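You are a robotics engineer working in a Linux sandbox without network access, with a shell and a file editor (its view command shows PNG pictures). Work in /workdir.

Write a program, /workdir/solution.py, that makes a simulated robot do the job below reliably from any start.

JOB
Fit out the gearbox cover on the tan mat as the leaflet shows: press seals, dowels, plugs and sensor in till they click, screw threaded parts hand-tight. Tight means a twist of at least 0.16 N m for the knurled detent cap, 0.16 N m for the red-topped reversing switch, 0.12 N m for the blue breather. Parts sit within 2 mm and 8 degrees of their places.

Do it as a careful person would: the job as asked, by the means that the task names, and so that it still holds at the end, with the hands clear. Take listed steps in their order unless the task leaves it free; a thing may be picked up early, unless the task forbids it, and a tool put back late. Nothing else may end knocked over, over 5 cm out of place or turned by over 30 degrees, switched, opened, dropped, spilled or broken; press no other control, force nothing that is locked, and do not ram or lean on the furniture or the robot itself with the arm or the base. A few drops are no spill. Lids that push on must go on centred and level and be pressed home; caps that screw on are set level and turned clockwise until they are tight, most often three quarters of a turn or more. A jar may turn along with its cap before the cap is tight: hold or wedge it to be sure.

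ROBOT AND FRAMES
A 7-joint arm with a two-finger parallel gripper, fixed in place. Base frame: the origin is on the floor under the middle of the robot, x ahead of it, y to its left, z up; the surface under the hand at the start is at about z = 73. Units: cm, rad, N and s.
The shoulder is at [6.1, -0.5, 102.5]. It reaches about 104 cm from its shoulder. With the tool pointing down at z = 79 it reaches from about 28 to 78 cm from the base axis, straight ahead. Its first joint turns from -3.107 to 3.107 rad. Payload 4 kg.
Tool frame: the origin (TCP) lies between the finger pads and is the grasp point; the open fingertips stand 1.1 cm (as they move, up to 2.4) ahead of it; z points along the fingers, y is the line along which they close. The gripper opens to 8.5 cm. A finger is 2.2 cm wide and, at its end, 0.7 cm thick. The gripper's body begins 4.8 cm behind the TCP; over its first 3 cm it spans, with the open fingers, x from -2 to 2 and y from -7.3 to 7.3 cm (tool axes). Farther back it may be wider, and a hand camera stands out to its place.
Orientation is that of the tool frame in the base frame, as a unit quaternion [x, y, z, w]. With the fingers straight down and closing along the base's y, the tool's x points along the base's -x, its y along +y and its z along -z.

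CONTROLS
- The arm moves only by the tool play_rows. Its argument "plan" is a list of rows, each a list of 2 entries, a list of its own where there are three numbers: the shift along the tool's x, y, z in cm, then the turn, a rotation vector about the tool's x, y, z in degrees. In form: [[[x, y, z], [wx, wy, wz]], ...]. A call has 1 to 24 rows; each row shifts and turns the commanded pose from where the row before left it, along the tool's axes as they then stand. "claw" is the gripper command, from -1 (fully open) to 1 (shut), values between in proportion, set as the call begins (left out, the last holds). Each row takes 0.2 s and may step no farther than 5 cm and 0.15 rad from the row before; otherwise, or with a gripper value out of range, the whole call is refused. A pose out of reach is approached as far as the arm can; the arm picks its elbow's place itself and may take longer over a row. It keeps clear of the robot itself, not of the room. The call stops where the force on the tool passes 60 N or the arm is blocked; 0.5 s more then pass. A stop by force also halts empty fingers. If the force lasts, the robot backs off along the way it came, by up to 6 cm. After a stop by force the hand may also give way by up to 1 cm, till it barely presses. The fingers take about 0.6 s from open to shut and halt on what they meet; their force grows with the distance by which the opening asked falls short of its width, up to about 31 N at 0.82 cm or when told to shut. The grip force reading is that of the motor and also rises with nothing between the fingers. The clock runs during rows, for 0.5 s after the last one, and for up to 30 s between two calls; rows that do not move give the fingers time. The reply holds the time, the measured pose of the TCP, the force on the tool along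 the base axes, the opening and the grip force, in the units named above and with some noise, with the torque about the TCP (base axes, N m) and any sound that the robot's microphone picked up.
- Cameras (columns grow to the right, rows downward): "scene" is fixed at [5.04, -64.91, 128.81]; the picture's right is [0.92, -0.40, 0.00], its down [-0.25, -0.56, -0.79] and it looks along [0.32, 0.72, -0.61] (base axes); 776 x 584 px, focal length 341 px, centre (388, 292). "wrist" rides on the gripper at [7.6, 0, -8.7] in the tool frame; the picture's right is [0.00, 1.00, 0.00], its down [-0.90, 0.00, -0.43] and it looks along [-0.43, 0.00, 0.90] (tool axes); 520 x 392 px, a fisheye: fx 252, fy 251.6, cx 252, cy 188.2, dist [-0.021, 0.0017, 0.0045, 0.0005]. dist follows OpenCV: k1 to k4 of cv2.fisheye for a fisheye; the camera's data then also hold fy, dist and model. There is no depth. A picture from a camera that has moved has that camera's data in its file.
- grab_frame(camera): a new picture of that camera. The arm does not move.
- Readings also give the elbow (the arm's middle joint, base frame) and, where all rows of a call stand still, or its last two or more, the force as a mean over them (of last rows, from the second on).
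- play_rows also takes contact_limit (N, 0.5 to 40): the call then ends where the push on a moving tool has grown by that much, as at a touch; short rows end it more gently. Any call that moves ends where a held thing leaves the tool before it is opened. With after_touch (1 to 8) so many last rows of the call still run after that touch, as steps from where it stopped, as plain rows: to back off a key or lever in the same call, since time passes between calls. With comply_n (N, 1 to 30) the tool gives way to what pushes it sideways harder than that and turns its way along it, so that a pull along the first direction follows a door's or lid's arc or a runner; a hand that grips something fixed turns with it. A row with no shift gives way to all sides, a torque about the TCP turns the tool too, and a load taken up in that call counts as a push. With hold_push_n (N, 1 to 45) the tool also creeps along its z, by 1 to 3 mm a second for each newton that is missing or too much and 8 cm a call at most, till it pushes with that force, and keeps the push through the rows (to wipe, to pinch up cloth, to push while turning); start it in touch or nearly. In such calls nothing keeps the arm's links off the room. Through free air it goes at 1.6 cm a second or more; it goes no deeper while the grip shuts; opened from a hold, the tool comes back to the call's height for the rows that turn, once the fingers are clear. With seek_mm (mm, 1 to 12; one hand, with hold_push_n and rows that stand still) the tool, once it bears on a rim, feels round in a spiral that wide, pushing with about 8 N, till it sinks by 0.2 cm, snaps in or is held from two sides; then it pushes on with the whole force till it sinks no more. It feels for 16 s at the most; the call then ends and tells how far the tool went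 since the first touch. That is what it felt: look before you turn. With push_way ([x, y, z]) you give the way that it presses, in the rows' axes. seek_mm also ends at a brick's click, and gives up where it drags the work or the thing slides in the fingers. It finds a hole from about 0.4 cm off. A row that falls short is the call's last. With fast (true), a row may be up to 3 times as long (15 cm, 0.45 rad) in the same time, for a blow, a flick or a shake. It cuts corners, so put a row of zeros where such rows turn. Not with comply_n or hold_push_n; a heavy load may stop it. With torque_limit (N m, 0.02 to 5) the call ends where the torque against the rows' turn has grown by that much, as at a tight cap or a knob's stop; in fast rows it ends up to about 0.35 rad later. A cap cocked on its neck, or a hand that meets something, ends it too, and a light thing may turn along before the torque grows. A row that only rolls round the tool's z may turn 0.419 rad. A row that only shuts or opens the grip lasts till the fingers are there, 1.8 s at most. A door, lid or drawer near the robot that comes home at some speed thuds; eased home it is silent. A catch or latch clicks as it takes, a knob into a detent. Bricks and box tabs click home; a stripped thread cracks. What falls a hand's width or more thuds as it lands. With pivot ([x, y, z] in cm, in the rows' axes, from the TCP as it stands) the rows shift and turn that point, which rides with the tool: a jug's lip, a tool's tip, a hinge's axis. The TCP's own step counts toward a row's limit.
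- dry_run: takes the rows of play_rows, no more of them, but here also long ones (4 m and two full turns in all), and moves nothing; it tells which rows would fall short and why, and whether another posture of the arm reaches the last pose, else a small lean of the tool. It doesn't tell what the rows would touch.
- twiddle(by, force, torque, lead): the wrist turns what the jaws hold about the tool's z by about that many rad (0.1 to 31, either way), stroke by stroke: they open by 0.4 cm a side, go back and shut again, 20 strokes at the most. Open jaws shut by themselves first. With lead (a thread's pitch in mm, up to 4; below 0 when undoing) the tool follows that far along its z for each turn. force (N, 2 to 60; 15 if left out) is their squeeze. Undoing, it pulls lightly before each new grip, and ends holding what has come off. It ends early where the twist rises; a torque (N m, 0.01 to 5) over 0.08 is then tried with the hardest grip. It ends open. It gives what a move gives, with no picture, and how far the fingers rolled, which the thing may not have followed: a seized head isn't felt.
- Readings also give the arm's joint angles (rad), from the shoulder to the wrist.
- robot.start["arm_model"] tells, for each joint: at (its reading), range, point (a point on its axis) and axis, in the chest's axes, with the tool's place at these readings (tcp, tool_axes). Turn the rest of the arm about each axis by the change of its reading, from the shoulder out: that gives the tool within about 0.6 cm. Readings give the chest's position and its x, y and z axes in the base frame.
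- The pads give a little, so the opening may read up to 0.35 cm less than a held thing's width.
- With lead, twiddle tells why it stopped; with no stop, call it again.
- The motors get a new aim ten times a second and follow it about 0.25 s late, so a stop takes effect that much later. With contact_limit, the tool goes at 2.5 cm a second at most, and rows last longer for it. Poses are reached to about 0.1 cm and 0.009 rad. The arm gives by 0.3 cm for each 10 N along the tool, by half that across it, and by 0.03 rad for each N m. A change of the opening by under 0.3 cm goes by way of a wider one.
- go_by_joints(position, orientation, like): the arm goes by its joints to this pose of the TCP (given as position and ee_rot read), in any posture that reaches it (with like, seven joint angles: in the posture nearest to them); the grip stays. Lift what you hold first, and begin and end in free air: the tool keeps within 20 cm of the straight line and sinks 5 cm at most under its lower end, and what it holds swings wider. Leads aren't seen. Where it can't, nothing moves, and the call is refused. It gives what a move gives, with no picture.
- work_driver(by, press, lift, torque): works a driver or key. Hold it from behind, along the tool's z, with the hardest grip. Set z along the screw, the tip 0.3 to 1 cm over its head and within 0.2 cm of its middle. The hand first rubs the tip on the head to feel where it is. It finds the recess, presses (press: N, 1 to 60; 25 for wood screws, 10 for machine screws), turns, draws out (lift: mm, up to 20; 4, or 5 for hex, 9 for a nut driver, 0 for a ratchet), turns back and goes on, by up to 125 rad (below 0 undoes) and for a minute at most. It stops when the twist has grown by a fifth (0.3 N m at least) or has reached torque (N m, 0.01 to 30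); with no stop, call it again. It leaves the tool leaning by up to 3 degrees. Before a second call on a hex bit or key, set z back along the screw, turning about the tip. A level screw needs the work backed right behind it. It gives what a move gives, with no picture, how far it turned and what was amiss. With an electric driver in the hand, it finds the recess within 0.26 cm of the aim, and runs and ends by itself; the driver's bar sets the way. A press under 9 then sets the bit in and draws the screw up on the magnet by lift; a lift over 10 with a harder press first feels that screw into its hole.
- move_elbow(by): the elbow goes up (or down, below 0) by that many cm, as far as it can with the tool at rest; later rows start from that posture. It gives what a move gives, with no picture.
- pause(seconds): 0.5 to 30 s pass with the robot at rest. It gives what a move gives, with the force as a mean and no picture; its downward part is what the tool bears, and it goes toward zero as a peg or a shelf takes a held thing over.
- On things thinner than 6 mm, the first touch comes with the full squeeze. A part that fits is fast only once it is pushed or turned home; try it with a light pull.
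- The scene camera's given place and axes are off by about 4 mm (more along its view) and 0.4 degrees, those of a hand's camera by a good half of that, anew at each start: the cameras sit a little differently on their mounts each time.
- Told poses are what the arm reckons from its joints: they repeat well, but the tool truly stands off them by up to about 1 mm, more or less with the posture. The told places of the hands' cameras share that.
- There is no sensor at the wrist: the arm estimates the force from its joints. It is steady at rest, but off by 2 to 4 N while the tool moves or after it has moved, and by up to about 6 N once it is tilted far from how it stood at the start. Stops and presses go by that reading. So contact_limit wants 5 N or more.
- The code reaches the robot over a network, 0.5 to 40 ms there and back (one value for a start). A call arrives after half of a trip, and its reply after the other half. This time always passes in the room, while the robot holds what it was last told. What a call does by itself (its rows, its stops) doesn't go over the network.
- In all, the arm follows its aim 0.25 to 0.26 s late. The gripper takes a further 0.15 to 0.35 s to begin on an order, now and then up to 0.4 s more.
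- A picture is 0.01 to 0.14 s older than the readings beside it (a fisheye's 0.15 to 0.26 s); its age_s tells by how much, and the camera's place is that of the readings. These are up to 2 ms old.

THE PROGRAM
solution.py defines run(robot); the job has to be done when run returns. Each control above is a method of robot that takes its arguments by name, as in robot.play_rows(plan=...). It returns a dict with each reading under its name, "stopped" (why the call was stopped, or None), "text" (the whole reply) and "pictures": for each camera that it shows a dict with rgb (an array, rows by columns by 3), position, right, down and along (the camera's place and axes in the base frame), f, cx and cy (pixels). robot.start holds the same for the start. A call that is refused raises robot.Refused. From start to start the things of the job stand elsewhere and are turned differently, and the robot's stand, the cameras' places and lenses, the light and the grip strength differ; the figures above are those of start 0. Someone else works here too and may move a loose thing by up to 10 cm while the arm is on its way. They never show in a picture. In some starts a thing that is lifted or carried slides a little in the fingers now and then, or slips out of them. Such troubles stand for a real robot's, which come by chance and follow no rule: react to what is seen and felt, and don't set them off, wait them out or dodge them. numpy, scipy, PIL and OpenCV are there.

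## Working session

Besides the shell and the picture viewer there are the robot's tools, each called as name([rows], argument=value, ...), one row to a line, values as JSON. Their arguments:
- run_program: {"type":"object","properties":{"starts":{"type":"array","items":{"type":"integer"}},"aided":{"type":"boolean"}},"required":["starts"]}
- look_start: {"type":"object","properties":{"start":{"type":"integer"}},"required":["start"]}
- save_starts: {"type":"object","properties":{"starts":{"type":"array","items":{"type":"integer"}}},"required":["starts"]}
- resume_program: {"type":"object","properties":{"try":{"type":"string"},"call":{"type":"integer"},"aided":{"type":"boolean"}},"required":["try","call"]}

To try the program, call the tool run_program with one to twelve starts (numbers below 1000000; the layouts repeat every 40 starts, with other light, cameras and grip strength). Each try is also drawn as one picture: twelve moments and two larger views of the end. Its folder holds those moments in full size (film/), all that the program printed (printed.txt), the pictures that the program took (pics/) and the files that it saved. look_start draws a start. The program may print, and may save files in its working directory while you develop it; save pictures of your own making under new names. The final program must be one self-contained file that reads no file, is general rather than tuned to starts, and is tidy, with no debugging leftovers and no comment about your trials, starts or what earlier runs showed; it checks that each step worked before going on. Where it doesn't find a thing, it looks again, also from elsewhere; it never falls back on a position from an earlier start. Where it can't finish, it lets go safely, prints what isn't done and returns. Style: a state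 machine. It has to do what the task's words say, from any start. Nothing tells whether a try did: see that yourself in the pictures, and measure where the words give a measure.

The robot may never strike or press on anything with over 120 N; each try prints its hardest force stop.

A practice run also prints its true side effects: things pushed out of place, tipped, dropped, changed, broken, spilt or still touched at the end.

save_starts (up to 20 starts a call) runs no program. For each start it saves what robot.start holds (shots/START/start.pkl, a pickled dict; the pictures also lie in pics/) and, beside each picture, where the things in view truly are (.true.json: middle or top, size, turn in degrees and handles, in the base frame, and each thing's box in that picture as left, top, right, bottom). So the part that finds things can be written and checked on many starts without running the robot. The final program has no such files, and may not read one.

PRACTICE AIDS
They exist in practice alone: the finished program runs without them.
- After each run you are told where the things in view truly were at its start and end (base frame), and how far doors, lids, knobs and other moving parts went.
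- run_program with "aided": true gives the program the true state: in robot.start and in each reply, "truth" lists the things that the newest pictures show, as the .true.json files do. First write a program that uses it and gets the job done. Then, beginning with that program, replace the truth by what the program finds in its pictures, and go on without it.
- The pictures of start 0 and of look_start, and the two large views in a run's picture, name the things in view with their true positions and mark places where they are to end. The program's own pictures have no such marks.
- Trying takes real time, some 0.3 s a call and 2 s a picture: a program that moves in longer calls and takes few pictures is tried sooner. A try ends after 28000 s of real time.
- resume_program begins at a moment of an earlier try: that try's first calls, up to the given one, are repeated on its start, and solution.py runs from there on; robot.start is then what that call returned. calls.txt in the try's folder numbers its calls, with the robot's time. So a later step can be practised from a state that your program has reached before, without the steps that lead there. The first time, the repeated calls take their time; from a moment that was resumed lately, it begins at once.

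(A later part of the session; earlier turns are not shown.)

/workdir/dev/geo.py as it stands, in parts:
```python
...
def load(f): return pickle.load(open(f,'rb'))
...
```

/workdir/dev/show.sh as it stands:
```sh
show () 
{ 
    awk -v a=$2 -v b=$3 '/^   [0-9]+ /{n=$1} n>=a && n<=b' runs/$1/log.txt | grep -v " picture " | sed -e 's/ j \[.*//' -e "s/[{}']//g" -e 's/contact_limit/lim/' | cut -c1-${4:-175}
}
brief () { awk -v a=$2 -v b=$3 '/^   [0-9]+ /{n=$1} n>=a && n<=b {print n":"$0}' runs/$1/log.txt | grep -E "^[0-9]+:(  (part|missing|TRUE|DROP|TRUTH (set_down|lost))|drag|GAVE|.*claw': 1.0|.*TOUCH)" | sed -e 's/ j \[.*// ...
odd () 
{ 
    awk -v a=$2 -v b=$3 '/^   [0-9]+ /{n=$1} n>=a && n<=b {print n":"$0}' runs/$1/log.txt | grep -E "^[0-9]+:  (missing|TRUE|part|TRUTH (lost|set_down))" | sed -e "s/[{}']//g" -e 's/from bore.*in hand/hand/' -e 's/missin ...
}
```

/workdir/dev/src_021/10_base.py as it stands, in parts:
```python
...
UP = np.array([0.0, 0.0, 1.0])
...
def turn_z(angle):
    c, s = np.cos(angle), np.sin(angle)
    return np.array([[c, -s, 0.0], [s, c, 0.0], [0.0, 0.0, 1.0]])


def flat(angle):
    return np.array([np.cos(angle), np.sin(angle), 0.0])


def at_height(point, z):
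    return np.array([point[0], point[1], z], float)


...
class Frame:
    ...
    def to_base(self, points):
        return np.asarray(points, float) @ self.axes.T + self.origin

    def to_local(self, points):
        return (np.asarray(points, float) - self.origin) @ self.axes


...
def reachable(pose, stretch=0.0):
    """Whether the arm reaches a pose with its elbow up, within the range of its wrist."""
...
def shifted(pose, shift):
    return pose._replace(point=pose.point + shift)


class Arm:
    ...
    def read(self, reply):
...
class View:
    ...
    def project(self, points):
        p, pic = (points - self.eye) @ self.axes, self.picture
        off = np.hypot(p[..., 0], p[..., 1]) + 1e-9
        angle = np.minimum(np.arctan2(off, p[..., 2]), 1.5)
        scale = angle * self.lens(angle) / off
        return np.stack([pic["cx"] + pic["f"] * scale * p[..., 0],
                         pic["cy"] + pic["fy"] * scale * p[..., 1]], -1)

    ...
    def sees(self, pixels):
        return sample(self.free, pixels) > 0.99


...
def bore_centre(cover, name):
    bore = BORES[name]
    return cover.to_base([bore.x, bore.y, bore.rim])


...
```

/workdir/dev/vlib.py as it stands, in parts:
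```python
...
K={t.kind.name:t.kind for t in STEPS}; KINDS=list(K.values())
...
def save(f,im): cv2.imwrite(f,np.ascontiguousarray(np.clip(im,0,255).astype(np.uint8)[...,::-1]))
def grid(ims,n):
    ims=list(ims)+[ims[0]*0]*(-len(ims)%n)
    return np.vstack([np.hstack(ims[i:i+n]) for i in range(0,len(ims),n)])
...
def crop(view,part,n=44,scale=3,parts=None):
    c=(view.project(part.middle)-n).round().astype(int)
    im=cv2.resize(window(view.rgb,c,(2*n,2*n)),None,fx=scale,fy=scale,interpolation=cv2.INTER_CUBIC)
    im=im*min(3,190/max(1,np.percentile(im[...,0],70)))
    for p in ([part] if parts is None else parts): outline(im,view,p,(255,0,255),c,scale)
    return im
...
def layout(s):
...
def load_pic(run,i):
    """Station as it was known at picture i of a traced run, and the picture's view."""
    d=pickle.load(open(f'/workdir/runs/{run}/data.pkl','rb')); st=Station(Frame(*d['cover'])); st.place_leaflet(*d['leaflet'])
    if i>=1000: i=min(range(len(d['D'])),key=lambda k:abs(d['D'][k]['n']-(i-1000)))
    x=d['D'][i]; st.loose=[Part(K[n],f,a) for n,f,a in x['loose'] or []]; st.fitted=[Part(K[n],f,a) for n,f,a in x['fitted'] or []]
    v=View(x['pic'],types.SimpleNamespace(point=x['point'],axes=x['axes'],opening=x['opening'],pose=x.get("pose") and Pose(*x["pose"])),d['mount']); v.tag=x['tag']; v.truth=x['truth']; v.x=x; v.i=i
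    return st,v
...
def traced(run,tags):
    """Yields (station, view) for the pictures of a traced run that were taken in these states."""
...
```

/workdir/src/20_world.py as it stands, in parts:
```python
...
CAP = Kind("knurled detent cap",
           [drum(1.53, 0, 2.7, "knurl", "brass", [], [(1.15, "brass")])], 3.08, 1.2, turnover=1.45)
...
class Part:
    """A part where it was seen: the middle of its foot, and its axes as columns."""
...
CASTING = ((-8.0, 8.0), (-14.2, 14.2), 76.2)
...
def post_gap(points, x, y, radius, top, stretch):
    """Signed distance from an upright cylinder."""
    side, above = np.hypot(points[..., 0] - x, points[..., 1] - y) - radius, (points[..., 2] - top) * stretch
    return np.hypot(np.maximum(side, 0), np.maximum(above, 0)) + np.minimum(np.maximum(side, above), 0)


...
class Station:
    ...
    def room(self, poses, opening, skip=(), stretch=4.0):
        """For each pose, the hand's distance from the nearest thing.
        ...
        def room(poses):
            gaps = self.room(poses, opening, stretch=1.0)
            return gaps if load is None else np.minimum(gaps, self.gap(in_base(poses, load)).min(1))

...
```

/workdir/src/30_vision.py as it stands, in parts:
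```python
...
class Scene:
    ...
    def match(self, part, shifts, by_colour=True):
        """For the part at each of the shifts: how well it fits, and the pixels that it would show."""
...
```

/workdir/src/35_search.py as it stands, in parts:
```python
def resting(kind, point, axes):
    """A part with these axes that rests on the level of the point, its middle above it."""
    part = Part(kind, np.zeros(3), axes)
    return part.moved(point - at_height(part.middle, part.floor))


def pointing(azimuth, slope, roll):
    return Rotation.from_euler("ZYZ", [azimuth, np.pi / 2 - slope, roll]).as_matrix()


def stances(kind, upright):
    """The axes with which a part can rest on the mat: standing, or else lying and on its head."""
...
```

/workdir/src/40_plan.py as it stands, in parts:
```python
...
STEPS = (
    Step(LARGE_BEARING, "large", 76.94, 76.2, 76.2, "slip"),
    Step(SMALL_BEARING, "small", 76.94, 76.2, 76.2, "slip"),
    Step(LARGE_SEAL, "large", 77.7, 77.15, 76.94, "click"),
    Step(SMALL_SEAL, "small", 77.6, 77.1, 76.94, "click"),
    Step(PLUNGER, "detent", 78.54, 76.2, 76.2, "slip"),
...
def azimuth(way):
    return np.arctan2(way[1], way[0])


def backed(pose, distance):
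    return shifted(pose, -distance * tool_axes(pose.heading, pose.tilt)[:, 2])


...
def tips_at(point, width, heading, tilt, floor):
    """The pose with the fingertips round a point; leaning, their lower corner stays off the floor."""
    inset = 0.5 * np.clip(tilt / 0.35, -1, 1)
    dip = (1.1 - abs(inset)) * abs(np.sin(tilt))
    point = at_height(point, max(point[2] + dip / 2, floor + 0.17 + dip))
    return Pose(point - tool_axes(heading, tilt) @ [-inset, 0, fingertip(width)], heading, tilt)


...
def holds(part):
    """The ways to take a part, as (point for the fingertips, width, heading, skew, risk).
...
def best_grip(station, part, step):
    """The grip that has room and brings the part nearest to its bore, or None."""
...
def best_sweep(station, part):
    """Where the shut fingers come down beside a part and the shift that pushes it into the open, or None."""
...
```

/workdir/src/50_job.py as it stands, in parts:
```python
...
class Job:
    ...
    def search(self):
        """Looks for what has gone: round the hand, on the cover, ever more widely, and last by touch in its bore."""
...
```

```bash
cd /workdir; cat dev/ev_plan.py dev/drops.py; ls dev
```

```text
exec(open('/workdir/dev/vlib.py').read())
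import json
from multiprocessing import Pool
def one(s):
    st=layout(s)
    if st is None: return f'{s} no cover'
    a=st.cover.angle
    out=[]; n=0; t0=time.time()
    for step in STEPS:
        c=[p for p in st.loose if p.kind is step.kind]
        if c:
            part=c[0]
            for it in range(5):
                g=best_grip(st,part,step)
                if g is None: out.append(f'  NO GRIP {step.kind.name} {st.cover.to_local(part.foot).round(1)}'); st.loose.remove(part); break
                room=st.room([g.pose,backed(g.pose,2),backed(g.pose,4)],g.opening,[part]).min()
                if room<0.6 or not part.standing: out.append(f'  {step.kind.name} {st.cover.to_local(part.foot).round(1)} room {room:.2f} play {g.opening-g.width:.1f} w {g.width} sw {np.degrees(g.pose.heading-bearing_of(part.foot)):.0f} tilt {np.degrees(g.pose.tilt):.0f} skew {np.degrees(wrap(azimuth(g.part.axes[:,1])-azimuth(part.axes[:,1]))):.0f}')
                st.loose.remove(part); h=Held(g.part,g.pose,g.width); pl=placing(st,h,step)
                if pl:
                    r=st.room([pl],step.kind.width+.7,st.at_bore(step.bore))[0]
                    if r<0.4 or abs(pl.tilt)>0.16: out.append(f'  place {step.kind.name} {step.bore} room {r:.2f} tilt {np.degrees(pl.tilt):.0f}')
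                    break
                rp=resting_place(st,h,part.foot); n+=1
                if rp is None: out.append('  NO REST'); break
                was=part; part=h.at(rp); r=st.room([rp],step.kind.width+1.2)[0]
                if r<0.6 or not was.standing: out.append(f'  rest {step.kind.name} {st.cover.to_local(part.foot).round(1)} room {r:.2f} tilt {np.degrees(rp.tilt):.0f} axis {part.axes[:,2].round(2)}')
                if abs(part.axes[2,2])<0.7: part=resting(part.kind,at_height(part.middle,TABLE),Rotation.from_euler('ZYZ',[azimuth(part.axes[:,2]),np.pi/2-part.kind.rests[-1],0]).as_matrix())
                st.loose.append(part)
            else: out.append(f'  LOOP {step.kind.name} {step.bore}'); st.loose.remove(part)
        st.fitted.append(Part(step.kind,at_height(bore_centre(st.cover,step.bore),step.seat),turn_z(a+np.pi)))
    return '\n'.join([f'{s}: regrasps {n} {time.time()-t0:.0f}s']+out)
with Pool(2) as P:
    for o in P.imap(one,[int(a) for a in sys.argv[1:]] or range(40)): print(o,flush=True)
"""Per deliberate drop: where it landed and the states that followed."""
import sys,re,glob
for d in sys.argv[1:]:
  for f in sorted(glob.glob(d+'/log.txt'),key=lambda f:int(f.split('start')[1].split('/')[0])):
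    print('==',f.split('/')[-2]); n=0; cur=None; rows=[]
    for l in open(f):
        m=re.match(r'   (\d+) ',l)
        if m: n=int(m[1])
        m=re.match(r'([a-z_]+) (.*?) ?sw ',l)
        if m:
            if m[1]=='next_step': cur=None
            elif cur is not None: cur[-1].append(m[1])
            name=m[2]
        elif 'DROP' in l: cur=[name.split('/')[0][-14:],n,l.split()[1],None,[]]; rows.append(cur)
        elif cur and cur[3] is None and 'TRUTH lost' in l:
            m=re.search(r'\[(.*?)\] yaw \S+ tilt (\d+)',l); cur[3]=f"z{m[1].split(', ')[2]}/{m[2]}" if m else 'unseen'
        elif cur and l.startswith(('GAVE','REFUSED','Trace')): cur[-1].append('<'+l.strip()[8:30]+'>')
        elif cur and 'passed its limit' in l: cur[-1].append(f'!60N@{n}')
    for name,n,how,land,st in rows:
        s=' '.join(st[2:]).replace('choose approach','approach').replace('choose','approach').replace('approach pick carry set_in','OK').replace('approach pick set_down','re').replace('approach inspect','insp').replace('start_thread screw ','').replace('press done','.').replace('take_out set_down','out')
        print(f'  {name} @{n} {how} {land}:',re.sub(r'\b(\w+ \w+ \w+|\w+ \w+|\w+)( \1\b){2,}',lambda m:f'({m[1]})*',s)[:150])
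ba.py
ba3.pkl
cf.py
collect.py
covers.pkl
drop.py
drops.py
ed.py
ev_close.py
ev_cover.py
ev_fallen.py
ev_foreign.py
ev_inspect.py
ev_moves.py
ev_near.py
ev_phantom.py
ev_plan.py
ev_survey.py
ev_survey2.py
feet.py
gallery.py
geo.py
good_017.py
good_019.py
learn.py
mkset.py
samples.pkl
samples.py
seals.py
show.sh
slides.py
src_019
src_021
sum.py
t1.py
t2.py
trace.py
turns.py
tw.py
vlib.py
x1.py
x2.py
x3.py
x4.py
x5.py
xlib.py
```

```bash
cd /workdir; python dev/drops.py 'runs/020_*' | grep -E "==|<|!60" | cut -c1-230; python dev/drops.py 'runs/020_*' | grep -vc "=="
```

```text
== 020_start160
  versing switch @567 mat z74.6/49: (insp search)* approach <it took too many tries>
== 020_start161
  detent plunger @318 cover z76.8/97: insp approach approach sweep <the hand has no room t>
  hollow dowel @541 cover z74.1/64: approach search approach pick search re inspect !60N@646 OK .
== 020_start162
  led detent cap @389 mat z74.5/90: insp (OK out inspect)* approach pick carry lost search re (inspect OK out)* inspect approach <it took too many tries>
== 020_start163
  hollow dowel @747 cover z76.9/90: approach pick search approach pick search approach sweep <the hand has no room t>
  llow port plug @928 cover z77.5/55: approach sweep <the hand has no room t>
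== 020_start165
== 020_start167
  led detent cap @419 cover z3.4/127: <it was not found>
  hollow dowel @737 cover z76.9/90: approach pick search approach sweep <the hand has no room t>
== 020_start170
== 020_start172
  detent plunger @336 cover z76.8/97: <it was not found>
== 020_start177
  led detent cap @466 cover z74.3/0: (insp search)* insp approach pick !60N@684 (search insp)* search approach <it took too many tries>
== 020_start179
  small oil seal @185 cover z78.1/41: (re inspect)* approach <it took too many tries>
83
```

```bash
cd /workdir; export OMP_NUM_THREADS=1; cat > /tmp/a.py <<'E'
exec(open('/workdir/dev/vlib.py').read())
import re
ims=[]; cases=[]
for run in ('020_start161','020_start163','020_start167','023_start253'):
    n=0; odd=None
    for l in open(f'runs/{run}/log.txt'):
        m=re.match(r'   (\d+) ',l)
        if m: n=int(m[1])
        if 'odd [' in l: odd=l
        if l.startswith('  TRUE'): tr=l
        if l.startswith('sweep'): name=l[6:].split('/')[0]; bore=l.split('/')[1].split(' sw')[0]
        if 'no room' in l:
            d=pickle.load(open(f'runs/{run}/data.pkl','rb')); i=max(i for i,x in enumerate(d['D']) if x['n']<=n)
            st,v=load_pic(run,i); k=K[name]
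            o=[x for x in re.findall(r"\('(.*?)', (\[.*?\]), (\[.*?\])",odd) if name.startswith(x[0])][-1]
            mid,ax=np.array(eval(o[1])),np.array(eval(o[2])); ax/=np.linalg.norm(ax)
            p=Part(k,mid-ax*k.length/2,pointing(azimuth(ax),np.arcsin(ax[2]),0))
            best=max(range(max(i-8,0),i+1),key=lambda j:(lambda w: -np.linalg.norm((w.eye-mid)[:2])-50*(not w.sees(w.project(mid[None]))[0]))(load_pic(run,j)[1]))
            v=load_pic(run,best)[1]
            print(run,n,name,st.cover.to_local(mid).round(1),ax.round(2),tr.strip() if run<'023' else '')
            ims.append(crop(v,p,70,2,[p])); cases.append((run,i,name,bore,p.foot,p.axes))
save('/tmp/a.png',grid(ims,3)); pickle.dump(cases,open('/tmp/noroom.pkl','wb'))
E
python /tmp/a.py
```

```text
020_start161 345 detent plunger [ 11.8 -29.   73.6] [-0.51  0.85 -0.12] TRUE [([52.4, -7.6, 76.8], 97)]
020_start161 699 hollow dowel [  1.4 -15.9  73.7] [0.28 0.96 0.  ] TRUE [([53.7, -15.9, 74.1], 64), ([46.4, 12.7, 77.3], 0)]
020_start163 829 hollow dowel [ 3.5  5.2 77. ] [ 0.64 -0.77  0.02] TRUE [([61.1, -14.5, 76.9], 90), ([40.9, -47.8, 74.1], 0), ([60.8, -14.7, 76.9], 90)]
020_start163 829 hollow dowel [ 3.5  5.2 77. ] [ 0.64 -0.77  0.02] TRUE [([61.1, -14.5, 76.9], 90), ([40.9, -47.8, 74.1], 0), ([60.8, -14.7, 76.9], 90)]
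020_start163 950 yellow port plug [-2.3 -6.  77.6] [-0.54 -0.61  0.58] TRUE [([51.2, -13.0, 77.3], 0), ([54.9, -26.1, 77.5], 55), ([63.6, -13.8, 77.3], 0)]
020_start167 781 hollow dowel [ 4.   5.8 76.8] [ 0.98 -0.2   0.05] TRUE [([60.3, 26.1, 76.9], 90), ([88.0, 9.9, 74.1], 0)]
020_start167 781 hollow dowel [ 4.   5.8 76.8] [ 0.98 -0.2   0.05] TRUE [([60.3, 26.1, 76.9], 90), ([88.0, 9.9, 74.1], 0)]
023_start253 52 large ball bearing [ 0.1  8.4 76.8] [-0.14  0.23  0.96] 
```

View /tmp/a.png

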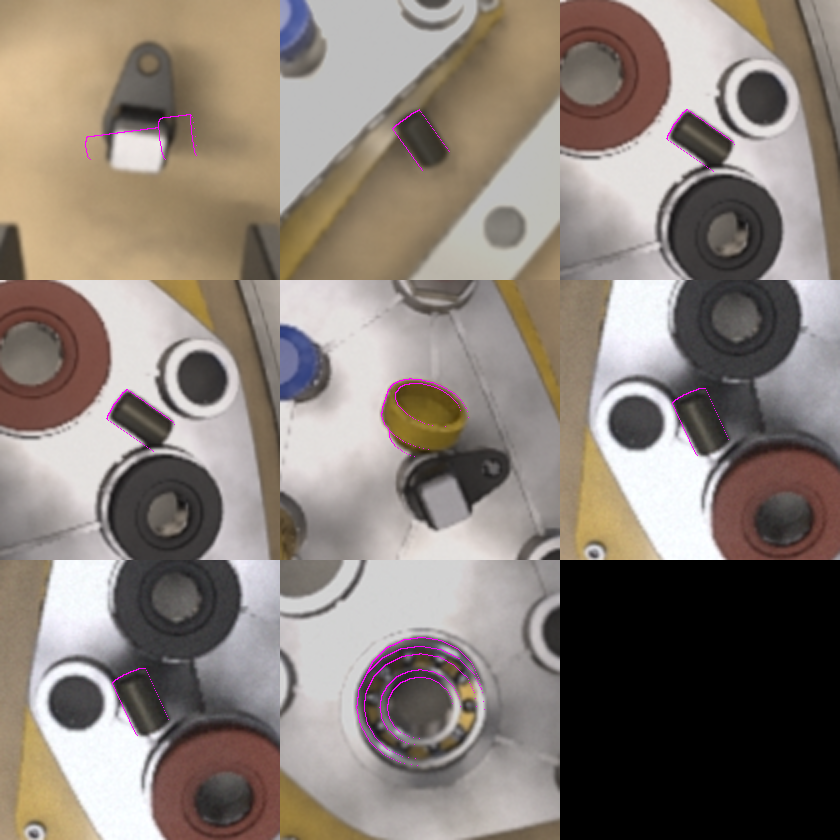

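```bash
cd /workdir; export OMP_NUM_THREADS=1; cat > dev/ev_pocket.py <<'E'
"""Parts that lie on the casting, mostly against a boss: is there a grip or a sweep?"""
exec(open('/workdir/dev/vlib.py').read())
from multiprocessing import Pool
def case(i):
    rng=np.random.default_rng(i)
    while True:
        st=layout(int(rng.integers(40)))
        if st: break
    n=int(rng.integers(4,15)); step=STEPS[n]; k=step.kind
    for t in STEPS[:n]:
        st.fitted.append(Part(t.kind,at_height(bore_centre(st.cover,t.bore),t.seat),turn_z(st.cover.angle+np.pi)))
    for t in STEPS[:n+1]:
        c=[p for p in st.loose if p.kind is t.kind]
        if c: st.loose.remove(c[0])
    for _ in range(5000):
        ax=stances(k,False)+stances(k,True); ax=turn_z(rng.uniform(0,7))@ax[rng.integers(len(ax))]
        p=resting(k,st.cover.to_base([rng.uniform(-7.5,7.5),rng.uniform(-13.7,13.7),CASTING[2]]),ax)
        pts=np.vstack([p.corners,(p.corners+p.middle)/2,p.middle[None]])+0.02*UP
        g=min(post_gap(pts,*o.post,1).min() for o in st.bosses+st.fitted)
        if 0<g<(0.15 if i%3 else 9): break
    st.loose.append(p)
    return st,p,step
def one(i):
    st,p,step=case(i); t=time.time()
    g=best_grip(st,p,step); s=None if g else best_sweep(st,p)
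    return i,p.kind.name,st.cover.to_local(p.middle).round(1).tolist(),round(p.axes[2,2],2),'grip' if g else 'sweep' if s else 'NONE',g and round(g.cost,1),g and round(float(st.room([g.pose],g.opening,[p])[0]),2),round(time.time()-t)
if __name__=='__main__':
    import collections
    with Pool(2) as P: R=P.map(one,range(int(sys.argv[1])),1)
    print(collections.Counter(r[4] for r in R)); print([r[0] for r in R if r[4]=='NONE']); print([r[0] for r in R if r[4]=='sweep'])
    for r in R:
        if r[4]=='NONE': print(r)
E
time python dev/ev_pocket.py 150
```

```text
Counter({'grip': 140, 'NONE': 7, 'sweep': 3})
[0, 45, 80, 97, 98, 131, 148]
[124, 128, 143]
(0, 'hollow dowel', [0.6, -5.5, 76.9], np.float64(0.0), 'NONE', None, None, 8)
(45, 'hollow dowel', [3.0, -2.2, 76.9], np.float64(0.0), 'NONE', None, None, 5)
(80, 'yellow port plug', [2.3, -5.7, 77.5], np.float64(0.56), 'NONE', None, None, 5)
(97, 'hollow dowel', [3.6, -10.8, 76.9], np.float64(0.0), 'NONE', None, None, 13)
(98, 'yellow port plug', [1.3, -1.3, 77.5], np.float64(0.56), 'NONE', None, None, 3)
(131, 'hollow dowel', [4.3, 5.4, 76.9], np.float64(0.0), 'NONE', None, None, 2)
(148, 'hollow dowel', [2.6, -3.1, 76.9], np.float64(0.0), 'NONE', None, None, 9)
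real	3m17.100s
user	6m24.152s
sys	0m1.698s
```

```bash
cd /workdir; export OMP_NUM_THREADS=1; cat > /tmp/b.py <<'E'
src=open('/workdir/dev/ev_pocket.py').read().split("def one")[0]; exec(src)
def real(c):
    run,i,name,bore,foot,axes=c; st,v=load_pic(run,i); p=Part(K[name],foot,axes)
    st.loose=[q for q in st.loose if np.linalg.norm(q.middle-p.middle)>2.5]+[p]
    return st,p,[s for s in STEPS if s.bore==bore and s.kind is p.kind][0]
def one(c):
    st,part,step=case(c) if isinstance(c,int) else real(c)
    out={}
    for point,width,heading,skew,risk in holds(part):
        for up in (0,0.3,0.6):
          for tilt in np.radians(np.arange(-40,61,10)):
            pose=tips_at(point+up*UP,width,heading,tilt,part.floor)
            if not(reachable(pose) and reachable(backed(pose,6))): continue
            poses=[shifted(pose,a*flat(heading)) for a in (0,-.75,.75)]
            w=width+2.2*abs(skew)
            r=np.minimum(st.room(poses,width,[part]),st.room(poses,w+0.7,[part])).max()
            key=(round(width,1),round(float(point[2]+up-part.middle[2]),1))
            out[key]=max(out.get(key,-9),round(float(r),2))
    return c if isinstance(c,int) else c[:3],sorted((k,v) for k,v in out.items())
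cases=[0, 45, 80, 97, 98, 131, 148]+[c for c in pickle.load(open('/tmp/noroom.pkl','rb'))][1:]
del cases[9],cases[11]
with Pool(2) as P:
    for c,o in P.imap(one,cases): print(c,' '.join(f'{k[0]}/{k[1]}:{v}' for k,v in o))
E
time python /tmp/b.py
```

```text
0 1.4/-1.0:-0.53 1.4/-0.7:-0.53 1.4/-0.4:-0.53 1.4/-0.1:-0.53 1.4/0.2:-0.15 2.2/-0.4:-0.38 2.2/-0.1:-0.38 2.2/0.1:-0.24 2.2/0.2:-0.24 2.2/0.4:-0.13 2.2/0.7:-0.13
45 1.4/-1.0:-0.06 1.4/-0.7:-0.06 1.4/-0.4:-0.06 1.4/-0.1:-0.04 1.4/0.2:0.01 2.2/-0.4:-0.71 2.2/-0.1:-0.71 2.2/0.1:-0.71 2.2/0.2:-0.71 2.2/0.4:-0.61 2.2/0.7:-0.55
80 3.0/-0.8:-0.24 3.0/-0.5:-0.05 3.0/-0.2:-0.05 3.0/0.1:-0.05 3.0/0.4:-0.04
97 1.4/-1.0:-0.17 1.4/-0.7:-0.17 1.4/-0.4:-0.17 1.4/-0.1:-0.09 1.4/0.2:0.3 2.2/-0.4:-0.2 2.2/-0.1:-0.2 2.2/0.1:-0.18 2.2/0.2:-0.18 2.2/0.4:0.02 2.2/0.7:0.26
98 3.0/-0.8:-0.5 3.0/-0.5:-0.08 3.0/-0.2:-0.08 3.0/0.1:-0.0 3.0/0.4:0.36
131 1.4/-1.0:-0.15 1.4/-0.7:-0.15 1.4/-0.4:-0.15 1.4/-0.1:-0.15 1.4/0.2:0.04 2.2/-0.4:-0.42 2.2/-0.1:-0.22 2.2/0.1:-0.07 2.2/0.2:-0.02 2.2/0.4:0.06 2.2/0.7:0.31
148 1.4/-1.0:-0.24 1.4/-0.7:-0.24 1.4/-0.4:-0.24 1.4/-0.1:-0.24 1.4/0.2:-0.11 2.2/-0.4:-0.32 2.2/-0.1:-0.32 2.2/0.1:-0.1 2.2/0.2:-0.09 2.2/0.4:-0.08 2.2/0.7:0.12
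('020_start161', 173, 'hollow dowel') 1.4/-1.0:0.74 1.4/-0.7:0.74 1.4/-0.4:0.74 1.4/-0.1:0.79 1.4/0.2:0.9 2.2/-0.4:-1.01 2.2/-0.1:-1.01 2.2/0.1:-1.01 2.2/0.2:-1.01 2.2/0.4:-1.01 2.2/0.7:-0.68
('020_start163', 223, 'hollow dowel') 1.4/-1.0:-0.23 1.4/-0.7:-0.23 1.4/-0.4:-0.23 1.4/-0.1:0.12 1.4/0.2:0.31 2.2/-0.4:-0.69 2.2/-0.1:-0.43 2.2/0.1:-0.19 2.2/0.2:-0.19 2.2/0.4:-0.12 2.2/0.7:0.13
('020_start163', 255, 'yellow port plug') 3.0/-0.8:-0.21 3.0/-0.5:-0.21 3.0/-0.2:-0.18 3.0/0.1:-0.17 3.0/0.4:-0.02
('020_start167', 198, 'hollow dowel') 1.4/-1.0:-0.28 1.4/-0.7:-0.28 1.4/-0.4:-0.25 1.4/-0.1:-0.1 1.4/0.2:0.29 2.2/-0.4:-0.68 2.2/-0.1:-0.53 2.2/0.1:-0.3 2.2/0.2:-0.3 2.2/0.4:-0.26 2.2/0.7:0.09
('023_start253', 18, 'large ball bearing') 4.7/-0.9:-1.02 4.7/-0.6:-0.48 4.7/-0.3:-0.25 4.7/0.0:-0.15 4.7/0.3:0.82
real	0m24.023s
user	0m44.455s
sys	0m0.563s
```

```bash
cd /workdir; export OMP_NUM_THREADS=1; cp -r src dev/src_023
cat dev/ev_inspect.py; cat dev/ed.py
```

```text
"""Re-runs the recognition on the picture pairs of every inspect of the aided runs."""
exec(open('/workdir/dev/vlib.py').read())
import os,collections
cv2.setNumThreads(1)
from multiprocessing import Pool
def collect():
    out=[]
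    for run in sorted(glob.glob('/workdir/runs/018_*')+glob.glob('/workdir/runs/02[0-9]_*')):
        d=pickle.load(open(run+'/data.pkl','rb')); D=d['D']; seen=collections.Counter(); i=0
        while i<len(D)-1:
            x,y=D[i],D[i+1]; i+=1
            if x['tag']!='inspect' or y['tag']!='inspect' or not x['truth']: continue
            i+=1; mid=(x['point']+y['point'])/2
            L=[(n,f,a) for n,f,a in x['loose'] if n==x['step'][0]]
            T=[t for t in x['truth']+y['truth'] if t['name']==x['step'][0] and t['centre'][2]<76.2]
            if not T or not L: continue
            l=min(L,key=lambda l:np.linalg.norm((l[1]-mid)[:2])); t=min(T,key=lambda t:np.linalg.norm(t['centre']-l[1]))
            if np.linalg.norm((t['centre']-l[1])[:2])>9: continue
            key=(x['step'],t['tilt']//10); seen[key]+=1
            if seen[key]<=(2 if t['tilt']>5 else 1): out.append(dict(run=run.split('/')[-1],xs=[{k:z[k] for k in z if k!='truth'} for z in (x,y)],l=l,t=t,cover=d['cover'],mount=d['mount'],leaflet=d['leaflet']))
    return out
if not os.path.exists('/tmp/insp.pkl'): pickle.dump(collect(),open('/tmp/insp.pkl','wb'))
SET=pickle.load(open('/tmp/insp.pkl','rb'))
def setup(o):
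    x=o['xs'][0]; st=Station(Frame(*o['cover'])); st.place_leaflet(*o['leaflet'])
    st.loose=[Part(K[n],f,a) for n,f,a in x['loose'] if np.linalg.norm(f-o['l'][1])>1e-6]; st.fitted=[Part(K[n],f,a) for n,f,a in x['fitted']]
    sc=[Scene(View(z['pic'],types.SimpleNamespace(point=z['point'],axes=z['axes'],opening=z['opening'],pose=None),o['mount']),st) for z in o['xs']]
    return st,sc,Part(K[o['l'][0]],*o['l'][1:])
def one(i):
    o=SET[i]; st,sc,p=setup(o); t=o['t']; t0=time.process_time()
    f=find_fallen(sc,st,p.kind,[p]) if find_fallen.__code__.co_argcount>3 else find_fallen(sc,st,p.kind)
    head=f"{i} {o['run'][1:3]}/{o['run'].split('start')[1]}@{o['xs'][0]['n']} {p.kind.name[-12:]} z{t['centre'][2]} true {t['tilt']}"
    if not f: return head+' NONE',time.process_time()-t0
    tilt=np.degrees(np.arccos(np.clip(f.axes[2,2],-1,1))); e=np.linalg.norm((f.middle-t['centre'])[:2]); d=abs(tilt-t['tilt'])
    if p.kind in (DOWEL,SPRING,LARGE_BEARING,SMALL_BEARING): d=min(d,abs(180-tilt-t['tilt']))
    return (head+f' got {tilt:.0f} err {e:.1f} q {f.score/max(f.shown,1):.1f}' if d>14 or e>(1.0 if p.kind is SENSOR else 0.45) else None),time.process_time()-t0
if __name__=='__main__':
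    idx=[i for i,o in enumerate(SET) if len(sys.argv)<2 or any(a in o['l'][0] for a in sys.argv[1:])]
    with Pool(2) as P: R=P.map(one,idx,1)
    print(len(idx),'cases',f'{np.mean([r[1] for r in R]):.1f}s each; wrong:'); print('\n'.join(r[0] for r in R if r[0]))
def sub(f,a,b,n=1):
    s=open(f).read(); assert s.count(a)>=1,(f,a); assert n==0 or s.count(a)==1,('many',f,a); open(f,'w').write(s.replace(a,b))
B,W,V,S,P,J=['/workdir/src/'+x for x in ('10_base.py','20_world.py','30_vision.py','35_search.py','40_plan.py','50_job.py')]
```

```bash
cd /workdir; export OMP_NUM_THREADS=1; rm -f /tmp/insp.pkl; time python dev/ev_inspect.py
```

```text
199 cases 2.5s each; wrong:
28 18/104@362 lue breather z74.8 true 127 got 90 err 0.2 q 1.5
54 18/93@365 rsing switch z74.4 true 109 got 94 err 0.0 q 1.2
59 18/98@149 all oil seal z75.3 true 67 got 90 err 0.4 q 1.7
94 20/161@685 hollow dowel z74.1 true 64 got 90 err 0.1 q 1.9
97 20/161@903 ow port plug z73.8 true 180 got 0 err 0.1 q 1.6
117 20/165@55 ball bearing z74.3 true 16 got 0 err 0.0 q 1.6
real	4m54.073s
user	9m34.212s
sys	0m3.938s
```

```bash
cd /workdir; . dev/show.sh; show 020_start179 185 620 150 | grep -E "^  (TRUTH|TRUE|missing|part|DROP)|^set_down|^inspect|claw: 1.0" | cut -c1-170 | head -50
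```

```text
  TRUTH carry [73.0, -7.3, 76.5] yaw 120.0 tilt 0 z [75.9, 77.0] from bore [  6.55 -33.55] in hand off [ 0.14 -0.   -0.03]
  DROP cover at [60.7 27.6 83. ] local [ 0.3  6.6 83. ] tilt 24
  TRUTH lost [62.0, 28.1, 78.1] yaw 176.0 tilt 41 z [75.9, 80.2] from bore [-4.45  1.85] in hand off [-1.5   0.12  4.72]
  missing [] odd [(blue breathe, [75.3, 8.3, 74.1], [-0.73, 0.59, 0.34], 4422, 1980), (small oil se, [61.9, 28.2, 77.1], [-0.43, 0.19, -0.88], 8267, 5
  TRUE [([62.0, 28.1, 78.1], 41)]
  part [62.16 28.09 77.63] axis [-0.43  0.19 -0.88] q 1.64 grip cost 15.17 w 4.454117472420883 open 6.3 tilt -30
set_down small oil seal/small sw 139 tilt -30
  TRUTH set_down [62.2, 28.1, 81.2] yaw -178.0 tilt 46 z [78.8, 83.5] from bore [-4.25  1.85] in hand off [-0.75 -0.02 -0.81]
inspect small oil seal/small sw -16 tilt 80
  missing [] odd [(blue breathe, [75.3, 8.3, 74.1], [-0.73, 0.59, 0.34], 4422, 1980), (small oil se, [38.6, 40.7, 73.6], [-0.0, -0.0, -1.0], 9262, 456
  TRUE [([38.6, 40.8, 73.6], 180)]
  part [38.56 40.64 74.1 ] axis [-0. -0. -1.] q 1.70 grip cost 7.37 w 4.5 open 6.0 tilt -30
set_down small oil seal/small sw -0 tilt -30
  TRUTH set_down [38.6, 40.7, 76.4] yaw -154.0 tilt 180 z [75.9, 77.0] from bore [-27.85  14.45] in hand off [ 0.13 -0.05 -0.01]
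inspect small oil seal/small sw -17 tilt 80
  missing [] odd [(blue breathe, [75.3, 8.3, 74.1], [-0.73, 0.59, 0.34], 4422, 1980), (small oil se, [43.0, 43.5, 73.6], [-0.0, -0.0, -1.0], 8578, 423
  TRUE [([43.0, 43.5, 73.6], 180)]
  part [42.93 43.4  74.1 ] axis [-0. -0. -1.] q 1.70 grip cost 7.63 w 4.5 open 6.0 tilt -20
set_down small oil seal/small sw -0 tilt -20
  TRUTH set_down [43.0, 43.5, 76.4] yaw 158.0 tilt 180 z [75.8, 77.0] from bore [-23.45  17.25] in hand off [ 0.11 -0.09 -0.03]
inspect small oil seal/small sw -17 tilt 80
  missing [] odd [(blue breathe, [75.3, 8.3, 74.1], [-0.73, 0.59, 0.34], 4422, 1980), (small oil se, [42.3, 44.1, 73.6], [-0.0, -0.0, -1.0], 9167, 455
  TRUE [([42.3, 44.1, 73.6], 180)]
  part [42.23 44.   74.1 ] axis [-0. -0. -1.] q 1.71 grip cost 7.63 w 4.5 open 6.0 tilt -20
set_down small oil seal/small sw 0 tilt -20
  TRUTH set_down [42.2, 44.1, 76.4] yaw 141.0 tilt 180 z [75.9, 77.0] from bore [-24.25  17.85] in hand off [ 0.15 -0.09 -0.01]
inspect small oil seal/small sw -17 tilt 80
  missing [] odd [(blue breathe, [75.3, 8.3, 74.1], [-0.73, 0.59, 0.34], 4422, 1980), (small oil se, [42.4, 43.6, 73.6], [-0.0, -0.0, -1.0], 9223, 455
  TRUE [([42.5, 43.6, 73.6], 180)]
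  part [42.41 43.55 74.1 ] axis [-0. -0. -1.] q 1.65 grip cost 7.63 w 4.5 open 6.0 tilt -20
set_down small oil seal/small sw 0 tilt -20
  TRUTH set_down [42.4, 43.6, 76.5] yaw 111.0 tilt 179 z [75.9, 77.1] from bore [-24.05  17.35] in hand off [ 0.08 -0.07 -0.06]
inspect small oil seal/small sw -17 tilt 80
  missing [] odd [(blue breathe, [75.3, 8.3, 74.1], [-0.73, 0.59, 0.34], 4422, 1980), (small oil se, [42.6, 43.8, 73.6], [-0.0, -0.0, -1.0], 9168, 455
  TRUE [([42.6, 43.8, 73.6], 180)]
  part [42.55 43.7  74.1 ] axis [-0. -0. -1.] q 1.69 grip cost 7.63 w 4.5 open 6.0 tilt -20
set_down small oil seal/small sw -0 tilt -20
  TRUTH set_down [42.6, 43.7, 76.5] yaw 87.0 tilt 179 z [75.9, 77.1] from bore [-23.85  17.45] in hand off [ 0.03 -0.01 -0.03]
inspect small oil seal/small sw -17 tilt 80
  missing [] odd [(blue breathe, [75.3, 8.3, 74.1], [-0.73, 0.59, 0.34], 4422, 1980), (small oil se, [42.2, 44.6, 73.6], [-0.0, -0.0, -1.0], 9046, 451
  TRUE [([42.3, 44.7, 73.6], 180)]
  part [42.24 44.62 74.1 ] axis [-0. -0. -1.] q 1.65 grip cost 7.63 w 4.5 open 6.0 tilt -20
set_down small oil seal/small sw 0 tilt -20
  TRUTH set_down [42.3, 44.7, 76.5] yaw 91.0 tilt 180 z [75.9, 77.1] from bore [-24.15  18.45] in hand off [ 0.05 -0.01 -0.02]
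inspect small oil seal/small sw -17 tilt 80
  missing [] odd [(blue breathe, [75.3, 8.3, 74.1], [-0.73, 0.59, 0.34], 4422, 1980), (small oil se, [44.5, 41.6, 73.6], [-0.0, -0.0, -1.0], 8889, 445
  TRUE [([44.5, 41.6, 73.6], 180)]
  part [44.44 41.53 74.1 ] axis [-0. -0. -1.] q 1.70 grip cost 7.63 w 4.5 open 6.0 tilt -20
set_down small oil seal/small sw 0 tilt -20
  TRUTH set_down [44.4, 41.6, 76.6] yaw -27.0 tilt 180 z [76.0, 77.2] from bore [-22.05  15.35] in hand off [ 0.05 -0.05 -0.06]
```

```bash
cd /workdir; cat > /tmp/c.py <<'E'
import glob,re
for f in sorted(glob.glob('runs/0[12][0-9]_*/log.txt')):
    if f<'runs/017': continue
    seq=[];cur=None;last=None
    for l in open(f):
        m=re.match(r'([a-z_]+) (.*?) ?sw ',l)
        if m: cur=m[2]; last=m[1]
        if l.startswith('  part') and ('cap' in cur or 'seal' in cur):
            z=float(re.search(r'axis \[(.*?)\]',l)[1].split()[2]); seq.append((cur[:7],round(z,1),l.split()[-1]))
    for k in dict.fromkeys(s[0] for s in seq):
        z=[f'{s[1]}({s[2]})' for s in seq if s[0]==k]
        if any(s[1]<0.9 for s in seq if s[0]==k): print(f[5:17],k,' '.join(z)[:150])
E
python /tmp/c.py
```

```text
018_start100 large o 1.0(3) -1.0(0) 1.0(0)
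018_start100 small o 1.0(0) 0.0(0)
018_start101 large o 1.0(-30) -1.0(60)
020_start160 large o 1.0(-30) -1.0(-35) 1.0(0)
020_start161 large o 1.0(-30) -1.0(-20) -1.0(-30) 1.0(0)
020_start165 large o 1.0(-30) -1.0(-20) -1.0(60) 1.0(0)
020_start167 large o 1.0(-30) -1.0(-20) -1.0(60) 1.0(0)
020_start170 small o 1.0(-30) -1.0(-25) 0.0(-25) 1.0(0)
020_start172 small o 1.0(18) -1.0(-40) 1.0(0)
020_start177 large o 1.0(-30) -1.0(60) 1.0(0)
020_start177 small o 1.0(-30) -1.0(-25) -1.0(-40) -1.0(-30) -1.0(-40) 1.0(0)
020_start177 knurled 1.0(0) -0.0(10)
020_start179 small o 1.0(0) -0.9(-30) -1.0(-30) -1.0(-20) -1.0(-20) -1.0(-20) -1.0(-20) -1.0(-20) -1.0(-20) -1.0(-20) -1.0(-20) -1.0(-20) -1.0(-20) -1.0(-20) -1.0(-20) -1.
023_start233 knurled 1.0(26) -1.0(60) -0.0(-25) -1.0(-25) -1.0(-25) -1.0(-30) -1.0(-20) -1.0(-30) 1.0(0)
```

```bash
cd /workdir; export OMP_NUM_THREADS=1; . dev/show.sh; show 023_start233 302 420 150 | grep -E "^  (missing|part)|^set_down|^inspect|claw: 1.0|TOUCH|left the" | cut -c1-150; cat > /tmp/a.py <<'E'
exec(open('/workdir/dev/vlib.py').read())
ims=[]
for st,v in traced('/workdir/runs/023_start233',('inspect','approach')):
    if v.x['step'][0]!=CAP.name: continue
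    p=[p for p in st.loose if p.kind is CAP]
    if not p: continue
    im=crop(v,p[0],40,2,[]).astype(np.float32); cv2.putText(im,f"{v.x['n']}{v.tag[0]}",(2,14),0,0.5,(0,0,255),1); ims.append(im)
save('/tmp/a.png',grid(ims,7))
E
python /tmp/a.py
```

```text
   303 t536 5 lim: 8 p[53.23, 16.5, 76.7] f[-4, 3, -1] w3.08 g27.2 stopped in row 5: TOUCH
inspect knurled detent cap/detent sw -50 tilt 80
  missing [] odd [(knurled dete, [60.1, 12.9, 74.4], [0.0, 0.0, -1.0], 4189, 2543)]
  part [60.14 12.89 75.7 ] axis [ 0.  0. -1.] q 0.92 grip cost 7.53 w 3.08 open 4.6 tilt -25
   320 t573 3 claw: 1.0 p[60.62, 13.19, 76.33] f[2, 2, 2] w3.08 g28.0 
set_down knurled detent cap/detent sw 14 tilt -25
inspect knurled detent cap/detent sw -50 tilt 80
  missing [] odd [(knurled dete, [60.6, 12.0, 74.4], [0.0, 0.0, -1.0], 4164, 2552)]
  part [60.66 12.13 75.7 ] axis [ 0.  0. -1.] q 1.00 grip cost 7.68 w 3.08 open 4.6 tilt -30
   342 t627 3 claw: 1.0 p[61.01, 12.75, 76.23] f[1, 1, 1] w3.08 g28.1 
set_down knurled detent cap/detent sw 44 tilt -30
   345 t637 5 lim: 8 p[54.29, 15.44, 76.64] f[-4, 4, -1] w3.08 g27.9 stopped in row 5: TOUCH
inspect knurled detent cap/detent sw -50 tilt 80
  missing [] odd [(knurled dete, [61.1, 12.8, 74.4], [0.0, 0.0, -1.0], 3760, 2547)]
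  part [61.06 12.83 75.7 ] axis [ 0.  0. -1.] q 0.72 grip cost 7.63 w 3.08 open 4.6 tilt -20
   364 t683 3 claw: 1.0 p[61.3, 12.89, 76.21] f[1, 0, 1] w3.08 g27.7 
set_down knurled detent cap/detent sw -0 tilt -20
inspect knurled detent cap/detent sw -50 tilt 79
  missing [] odd [(knurled dete, [60.9, 12.2, 74.4], [0.0, 0.0, -1.0], 4127, 2561)]
  part [60.9  12.25 75.7 ] axis [ 0.  0. -1.] q 1.06 grip cost 7.67 w 3.08 open 4.6 tilt -30
   384 t741 3 claw: 1.0 p[61.3, 12.88, 76.19] f[1, 2, 1] w3.04 g27.7 
set_down knurled detent cap/detent sw 45 tilt -30
   386 t750 20  p[54.24, 15.24, 78.71] f[-4, 4, -4] w0.0 g22.8 stopped in row 20: the held thing left the tool; the commanded pose is now the measured
  missing [] odd []
inspect knurled detent cap/detent sw 91 tilt 12
  missing [] odd []
  part [52.76 14.56 73.  ] axis [0. 0. 1.] q 1.98 grip cost 0.00 w 3.08 open 4.6 tilt 0
   417 t831 3 claw: 1.0 p[52.75, 14.57, 76.54] f[0, 0, 0] w3.08 g27.6 
```

View /tmp/a.png

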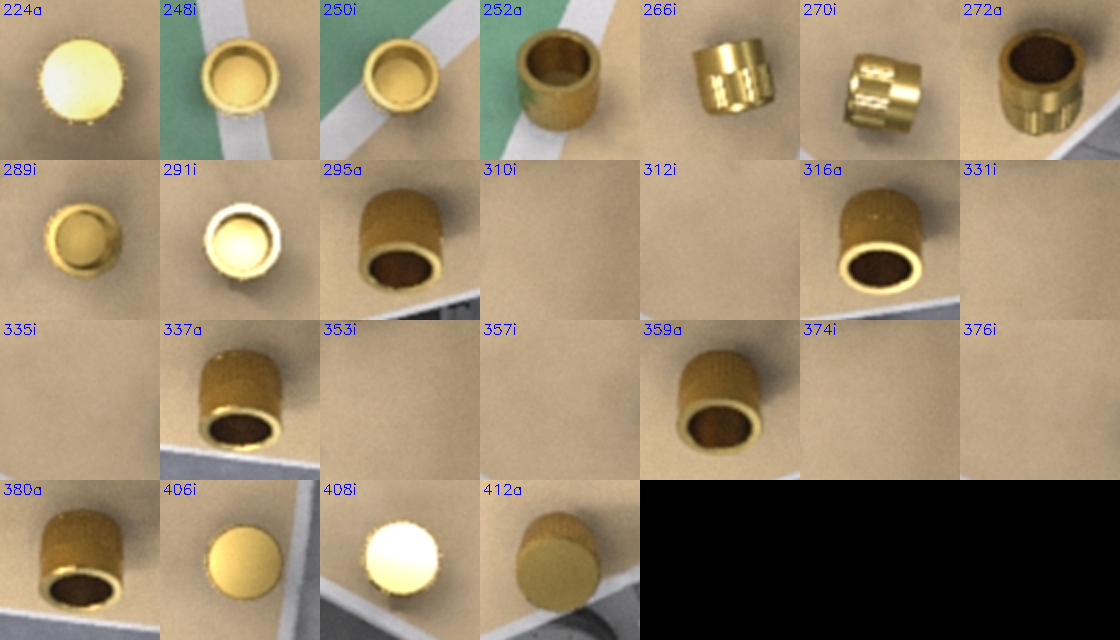

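```bash
cd /workdir; cat > /tmp/c.py <<'E'
import glob,re
for f in sorted(glob.glob('runs/0[12][0-9]_*/log.txt')):
    if f<'runs/019': continue
    seq=[];cur=None;last=None
    for l in open(f):
        m=re.match(r'([a-z_]+) (.*?) ?sw (\S+) tilt (\S+)',l)
        if m:
            cur=m[2]
            if last=='set_down' and seq and m[1] in('inspect','choose'): seq[-1][2]+='>'+m[4]
            if m[1] in ('lost','search') and seq and last in('set_down','pick','carry','set_in'): seq[-1][2]+=' '+m[1]
            last=m[1]
        if l.startswith('  part'):
            z=float(re.search(r'axis \[(.*?)\]',l)[1].split()[2]); seq.append([cur,round(z,1),l.split()[-1]])
    for k in dict.fromkeys(s[0] for s in seq):
        z=[s for s in seq if s[0]==k]
        while z and z[0][1]>0.95: z.pop(0)
        if z and not any(a in k for a in('dowel','spring','bearing')): print(f[5:8],f[14:17],k.split('/')[0][-8:],' '.join(f'{s[1]}({s[2]})' for s in z)[:130])
E
python /tmp/c.py | sort -k3,4
```

```text
019 124  plunger -0.1(20>20) -0.1(-30>67) 1.0(0)
023 244  plunger -0.1(20>21) -0.1(-30 lost) -0.1(55>-42) 1.0(0)
020 165  plunger 0.0(0>-0) -0.1(-30>67) 1.0(0)
020 167  plunger 0.1(35>35) -0.1(-30>67) 1.0(0)
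023 262 breather -1.0(-35>80) 0.3(45>-25) 1.0(0)
019 142 breather -1.0(-40>80) -1.0(-30>80) 0.3(55>-14) 0.0(-25>65) 1.0(0)
020 172 breather -1.0(-40>80) -1.0(-20>80) -1.0(-30>80) 0.3(10>68) 1.0(0)
020 167 breather 0.0(-25>63) 0.3(-5>65) 0.3(-5>64) 1.0(0)
020 160 breather 0.0(50>-40) 1.0(0)
020 179 breather 0.3(-5 lost) -0.5(-10>80) -1.0(-30>80) 0.3(-5>66) 1.0(0>-0) 1.0(0)
020 161 breather 0.3(-5>-5) 0.3(-5>65) 0.3(-5>65) 1.0(0)
021 228 breather 0.3(-5>65) 1.0(0)
023 259 breather 0.3(-5>65) 1.0(0)
019 139 breather 0.5(35>-28) 1.0(0)
020 163 d sensor 0.1(-25>59) -0.1(0>80) 0.0(-25>64) -0.1(0 search) -0.1(0 search) -0.1(0>80) -0.1(-35>64) 1.0(0)
020 172 d sensor -0.1(-30>66) 1.0(0)
023 244 d sensor -0.1(-35>63) 1.0(0)
020 162 g switch 0.8(10>49) 1.0(0>-0) 1.0(0)
020 167 g switch 0.0(-25>65) 1.0(0)
023 244 g switch -0.1(-25>68) 1.0(0)
023 253 g switch -1.0(60>-42) 0.0(50>-40) 1.0(0)
020 160 oil seal -1.0(-35>80) 1.0(0)
020 161 oil seal -1.0(-20>80) -1.0(-30>80) 1.0(0)
020 162 oil seal 0.9(35>14) 1.0(0)
020 163 oil seal 0.9(-25>-4) 1.0(0)
020 165 oil seal -1.0(-20>80) -1.0(60>-55) 1.0(0)
020 167 oil seal -1.0(-20>80) -1.0(60>-55) 1.0(0)
020 170 oil seal -1.0(-25>80) 0.0(-25>64) 1.0(0)
020 172 oil seal -1.0(-40>80) 1.0(0)
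020 177 oil seal -1.0(-25>80) -1.0(-40>57) -1.0(-30>80) -1.0(-40>80) 1.0(0)
020 177 oil seal -1.0(60>-55) 1.0(0)
020 179 oil seal -0.9(-30>80) -1.0(-30>80) -1.0(-20>80) -1.0(-20>80) -1.0(-20>80) -1.0(-20>80) -1.0(-20>80) -1.0(-20>80) -1.0(-20>80) -1.0(-20>80) 
021 202 oil seal 0.9(-20>3) 1.0(0)
020 160 ort plug 0.0(0>0) -1.0(-25>80) -1.0(-20>80) 1.0(0)
020 161 ort plug -1.0(-25>80) 0.6(0>55) 1.0(0 lost) -1.0(-20>80) 1.0(0)
020 163 ort plug 0.0(-10 lost)
020 165 ort plug 0.6(-5>51) 1.0(0)
020 165 ort plug 0.6(0 lost) 0.9(5>-22) 1.0(0 lost) 1.0(0)
020 167 ort plug -1.0(-40 lost) 1.0(0)
020 170 ort plug -1.0(-5>80) 1.0(0)
020 170 ort plug 0.6(0>55) 1.0(0)
020 179 ort plug -1.0(-40>80) 1.0(0)
020 179 ort plug -1.0(60 lost) -1.0(-30>80) 0.0(-25>65) 1.0(0)
022 211 ort plug 0.6(0>56) 1.0(0)
023 230 ort plug -1.0(-40>80) 1.0(0)
020 177 tent cap -0.0(10 search)
023 233 tent cap -1.0(60>-42) -0.0(-25>65) -1.0(-25>80) -1.0(-25>80) -1.0(-30>80) -1.0(-20>79) -1.0(-30 lost) 1.0(0)
```

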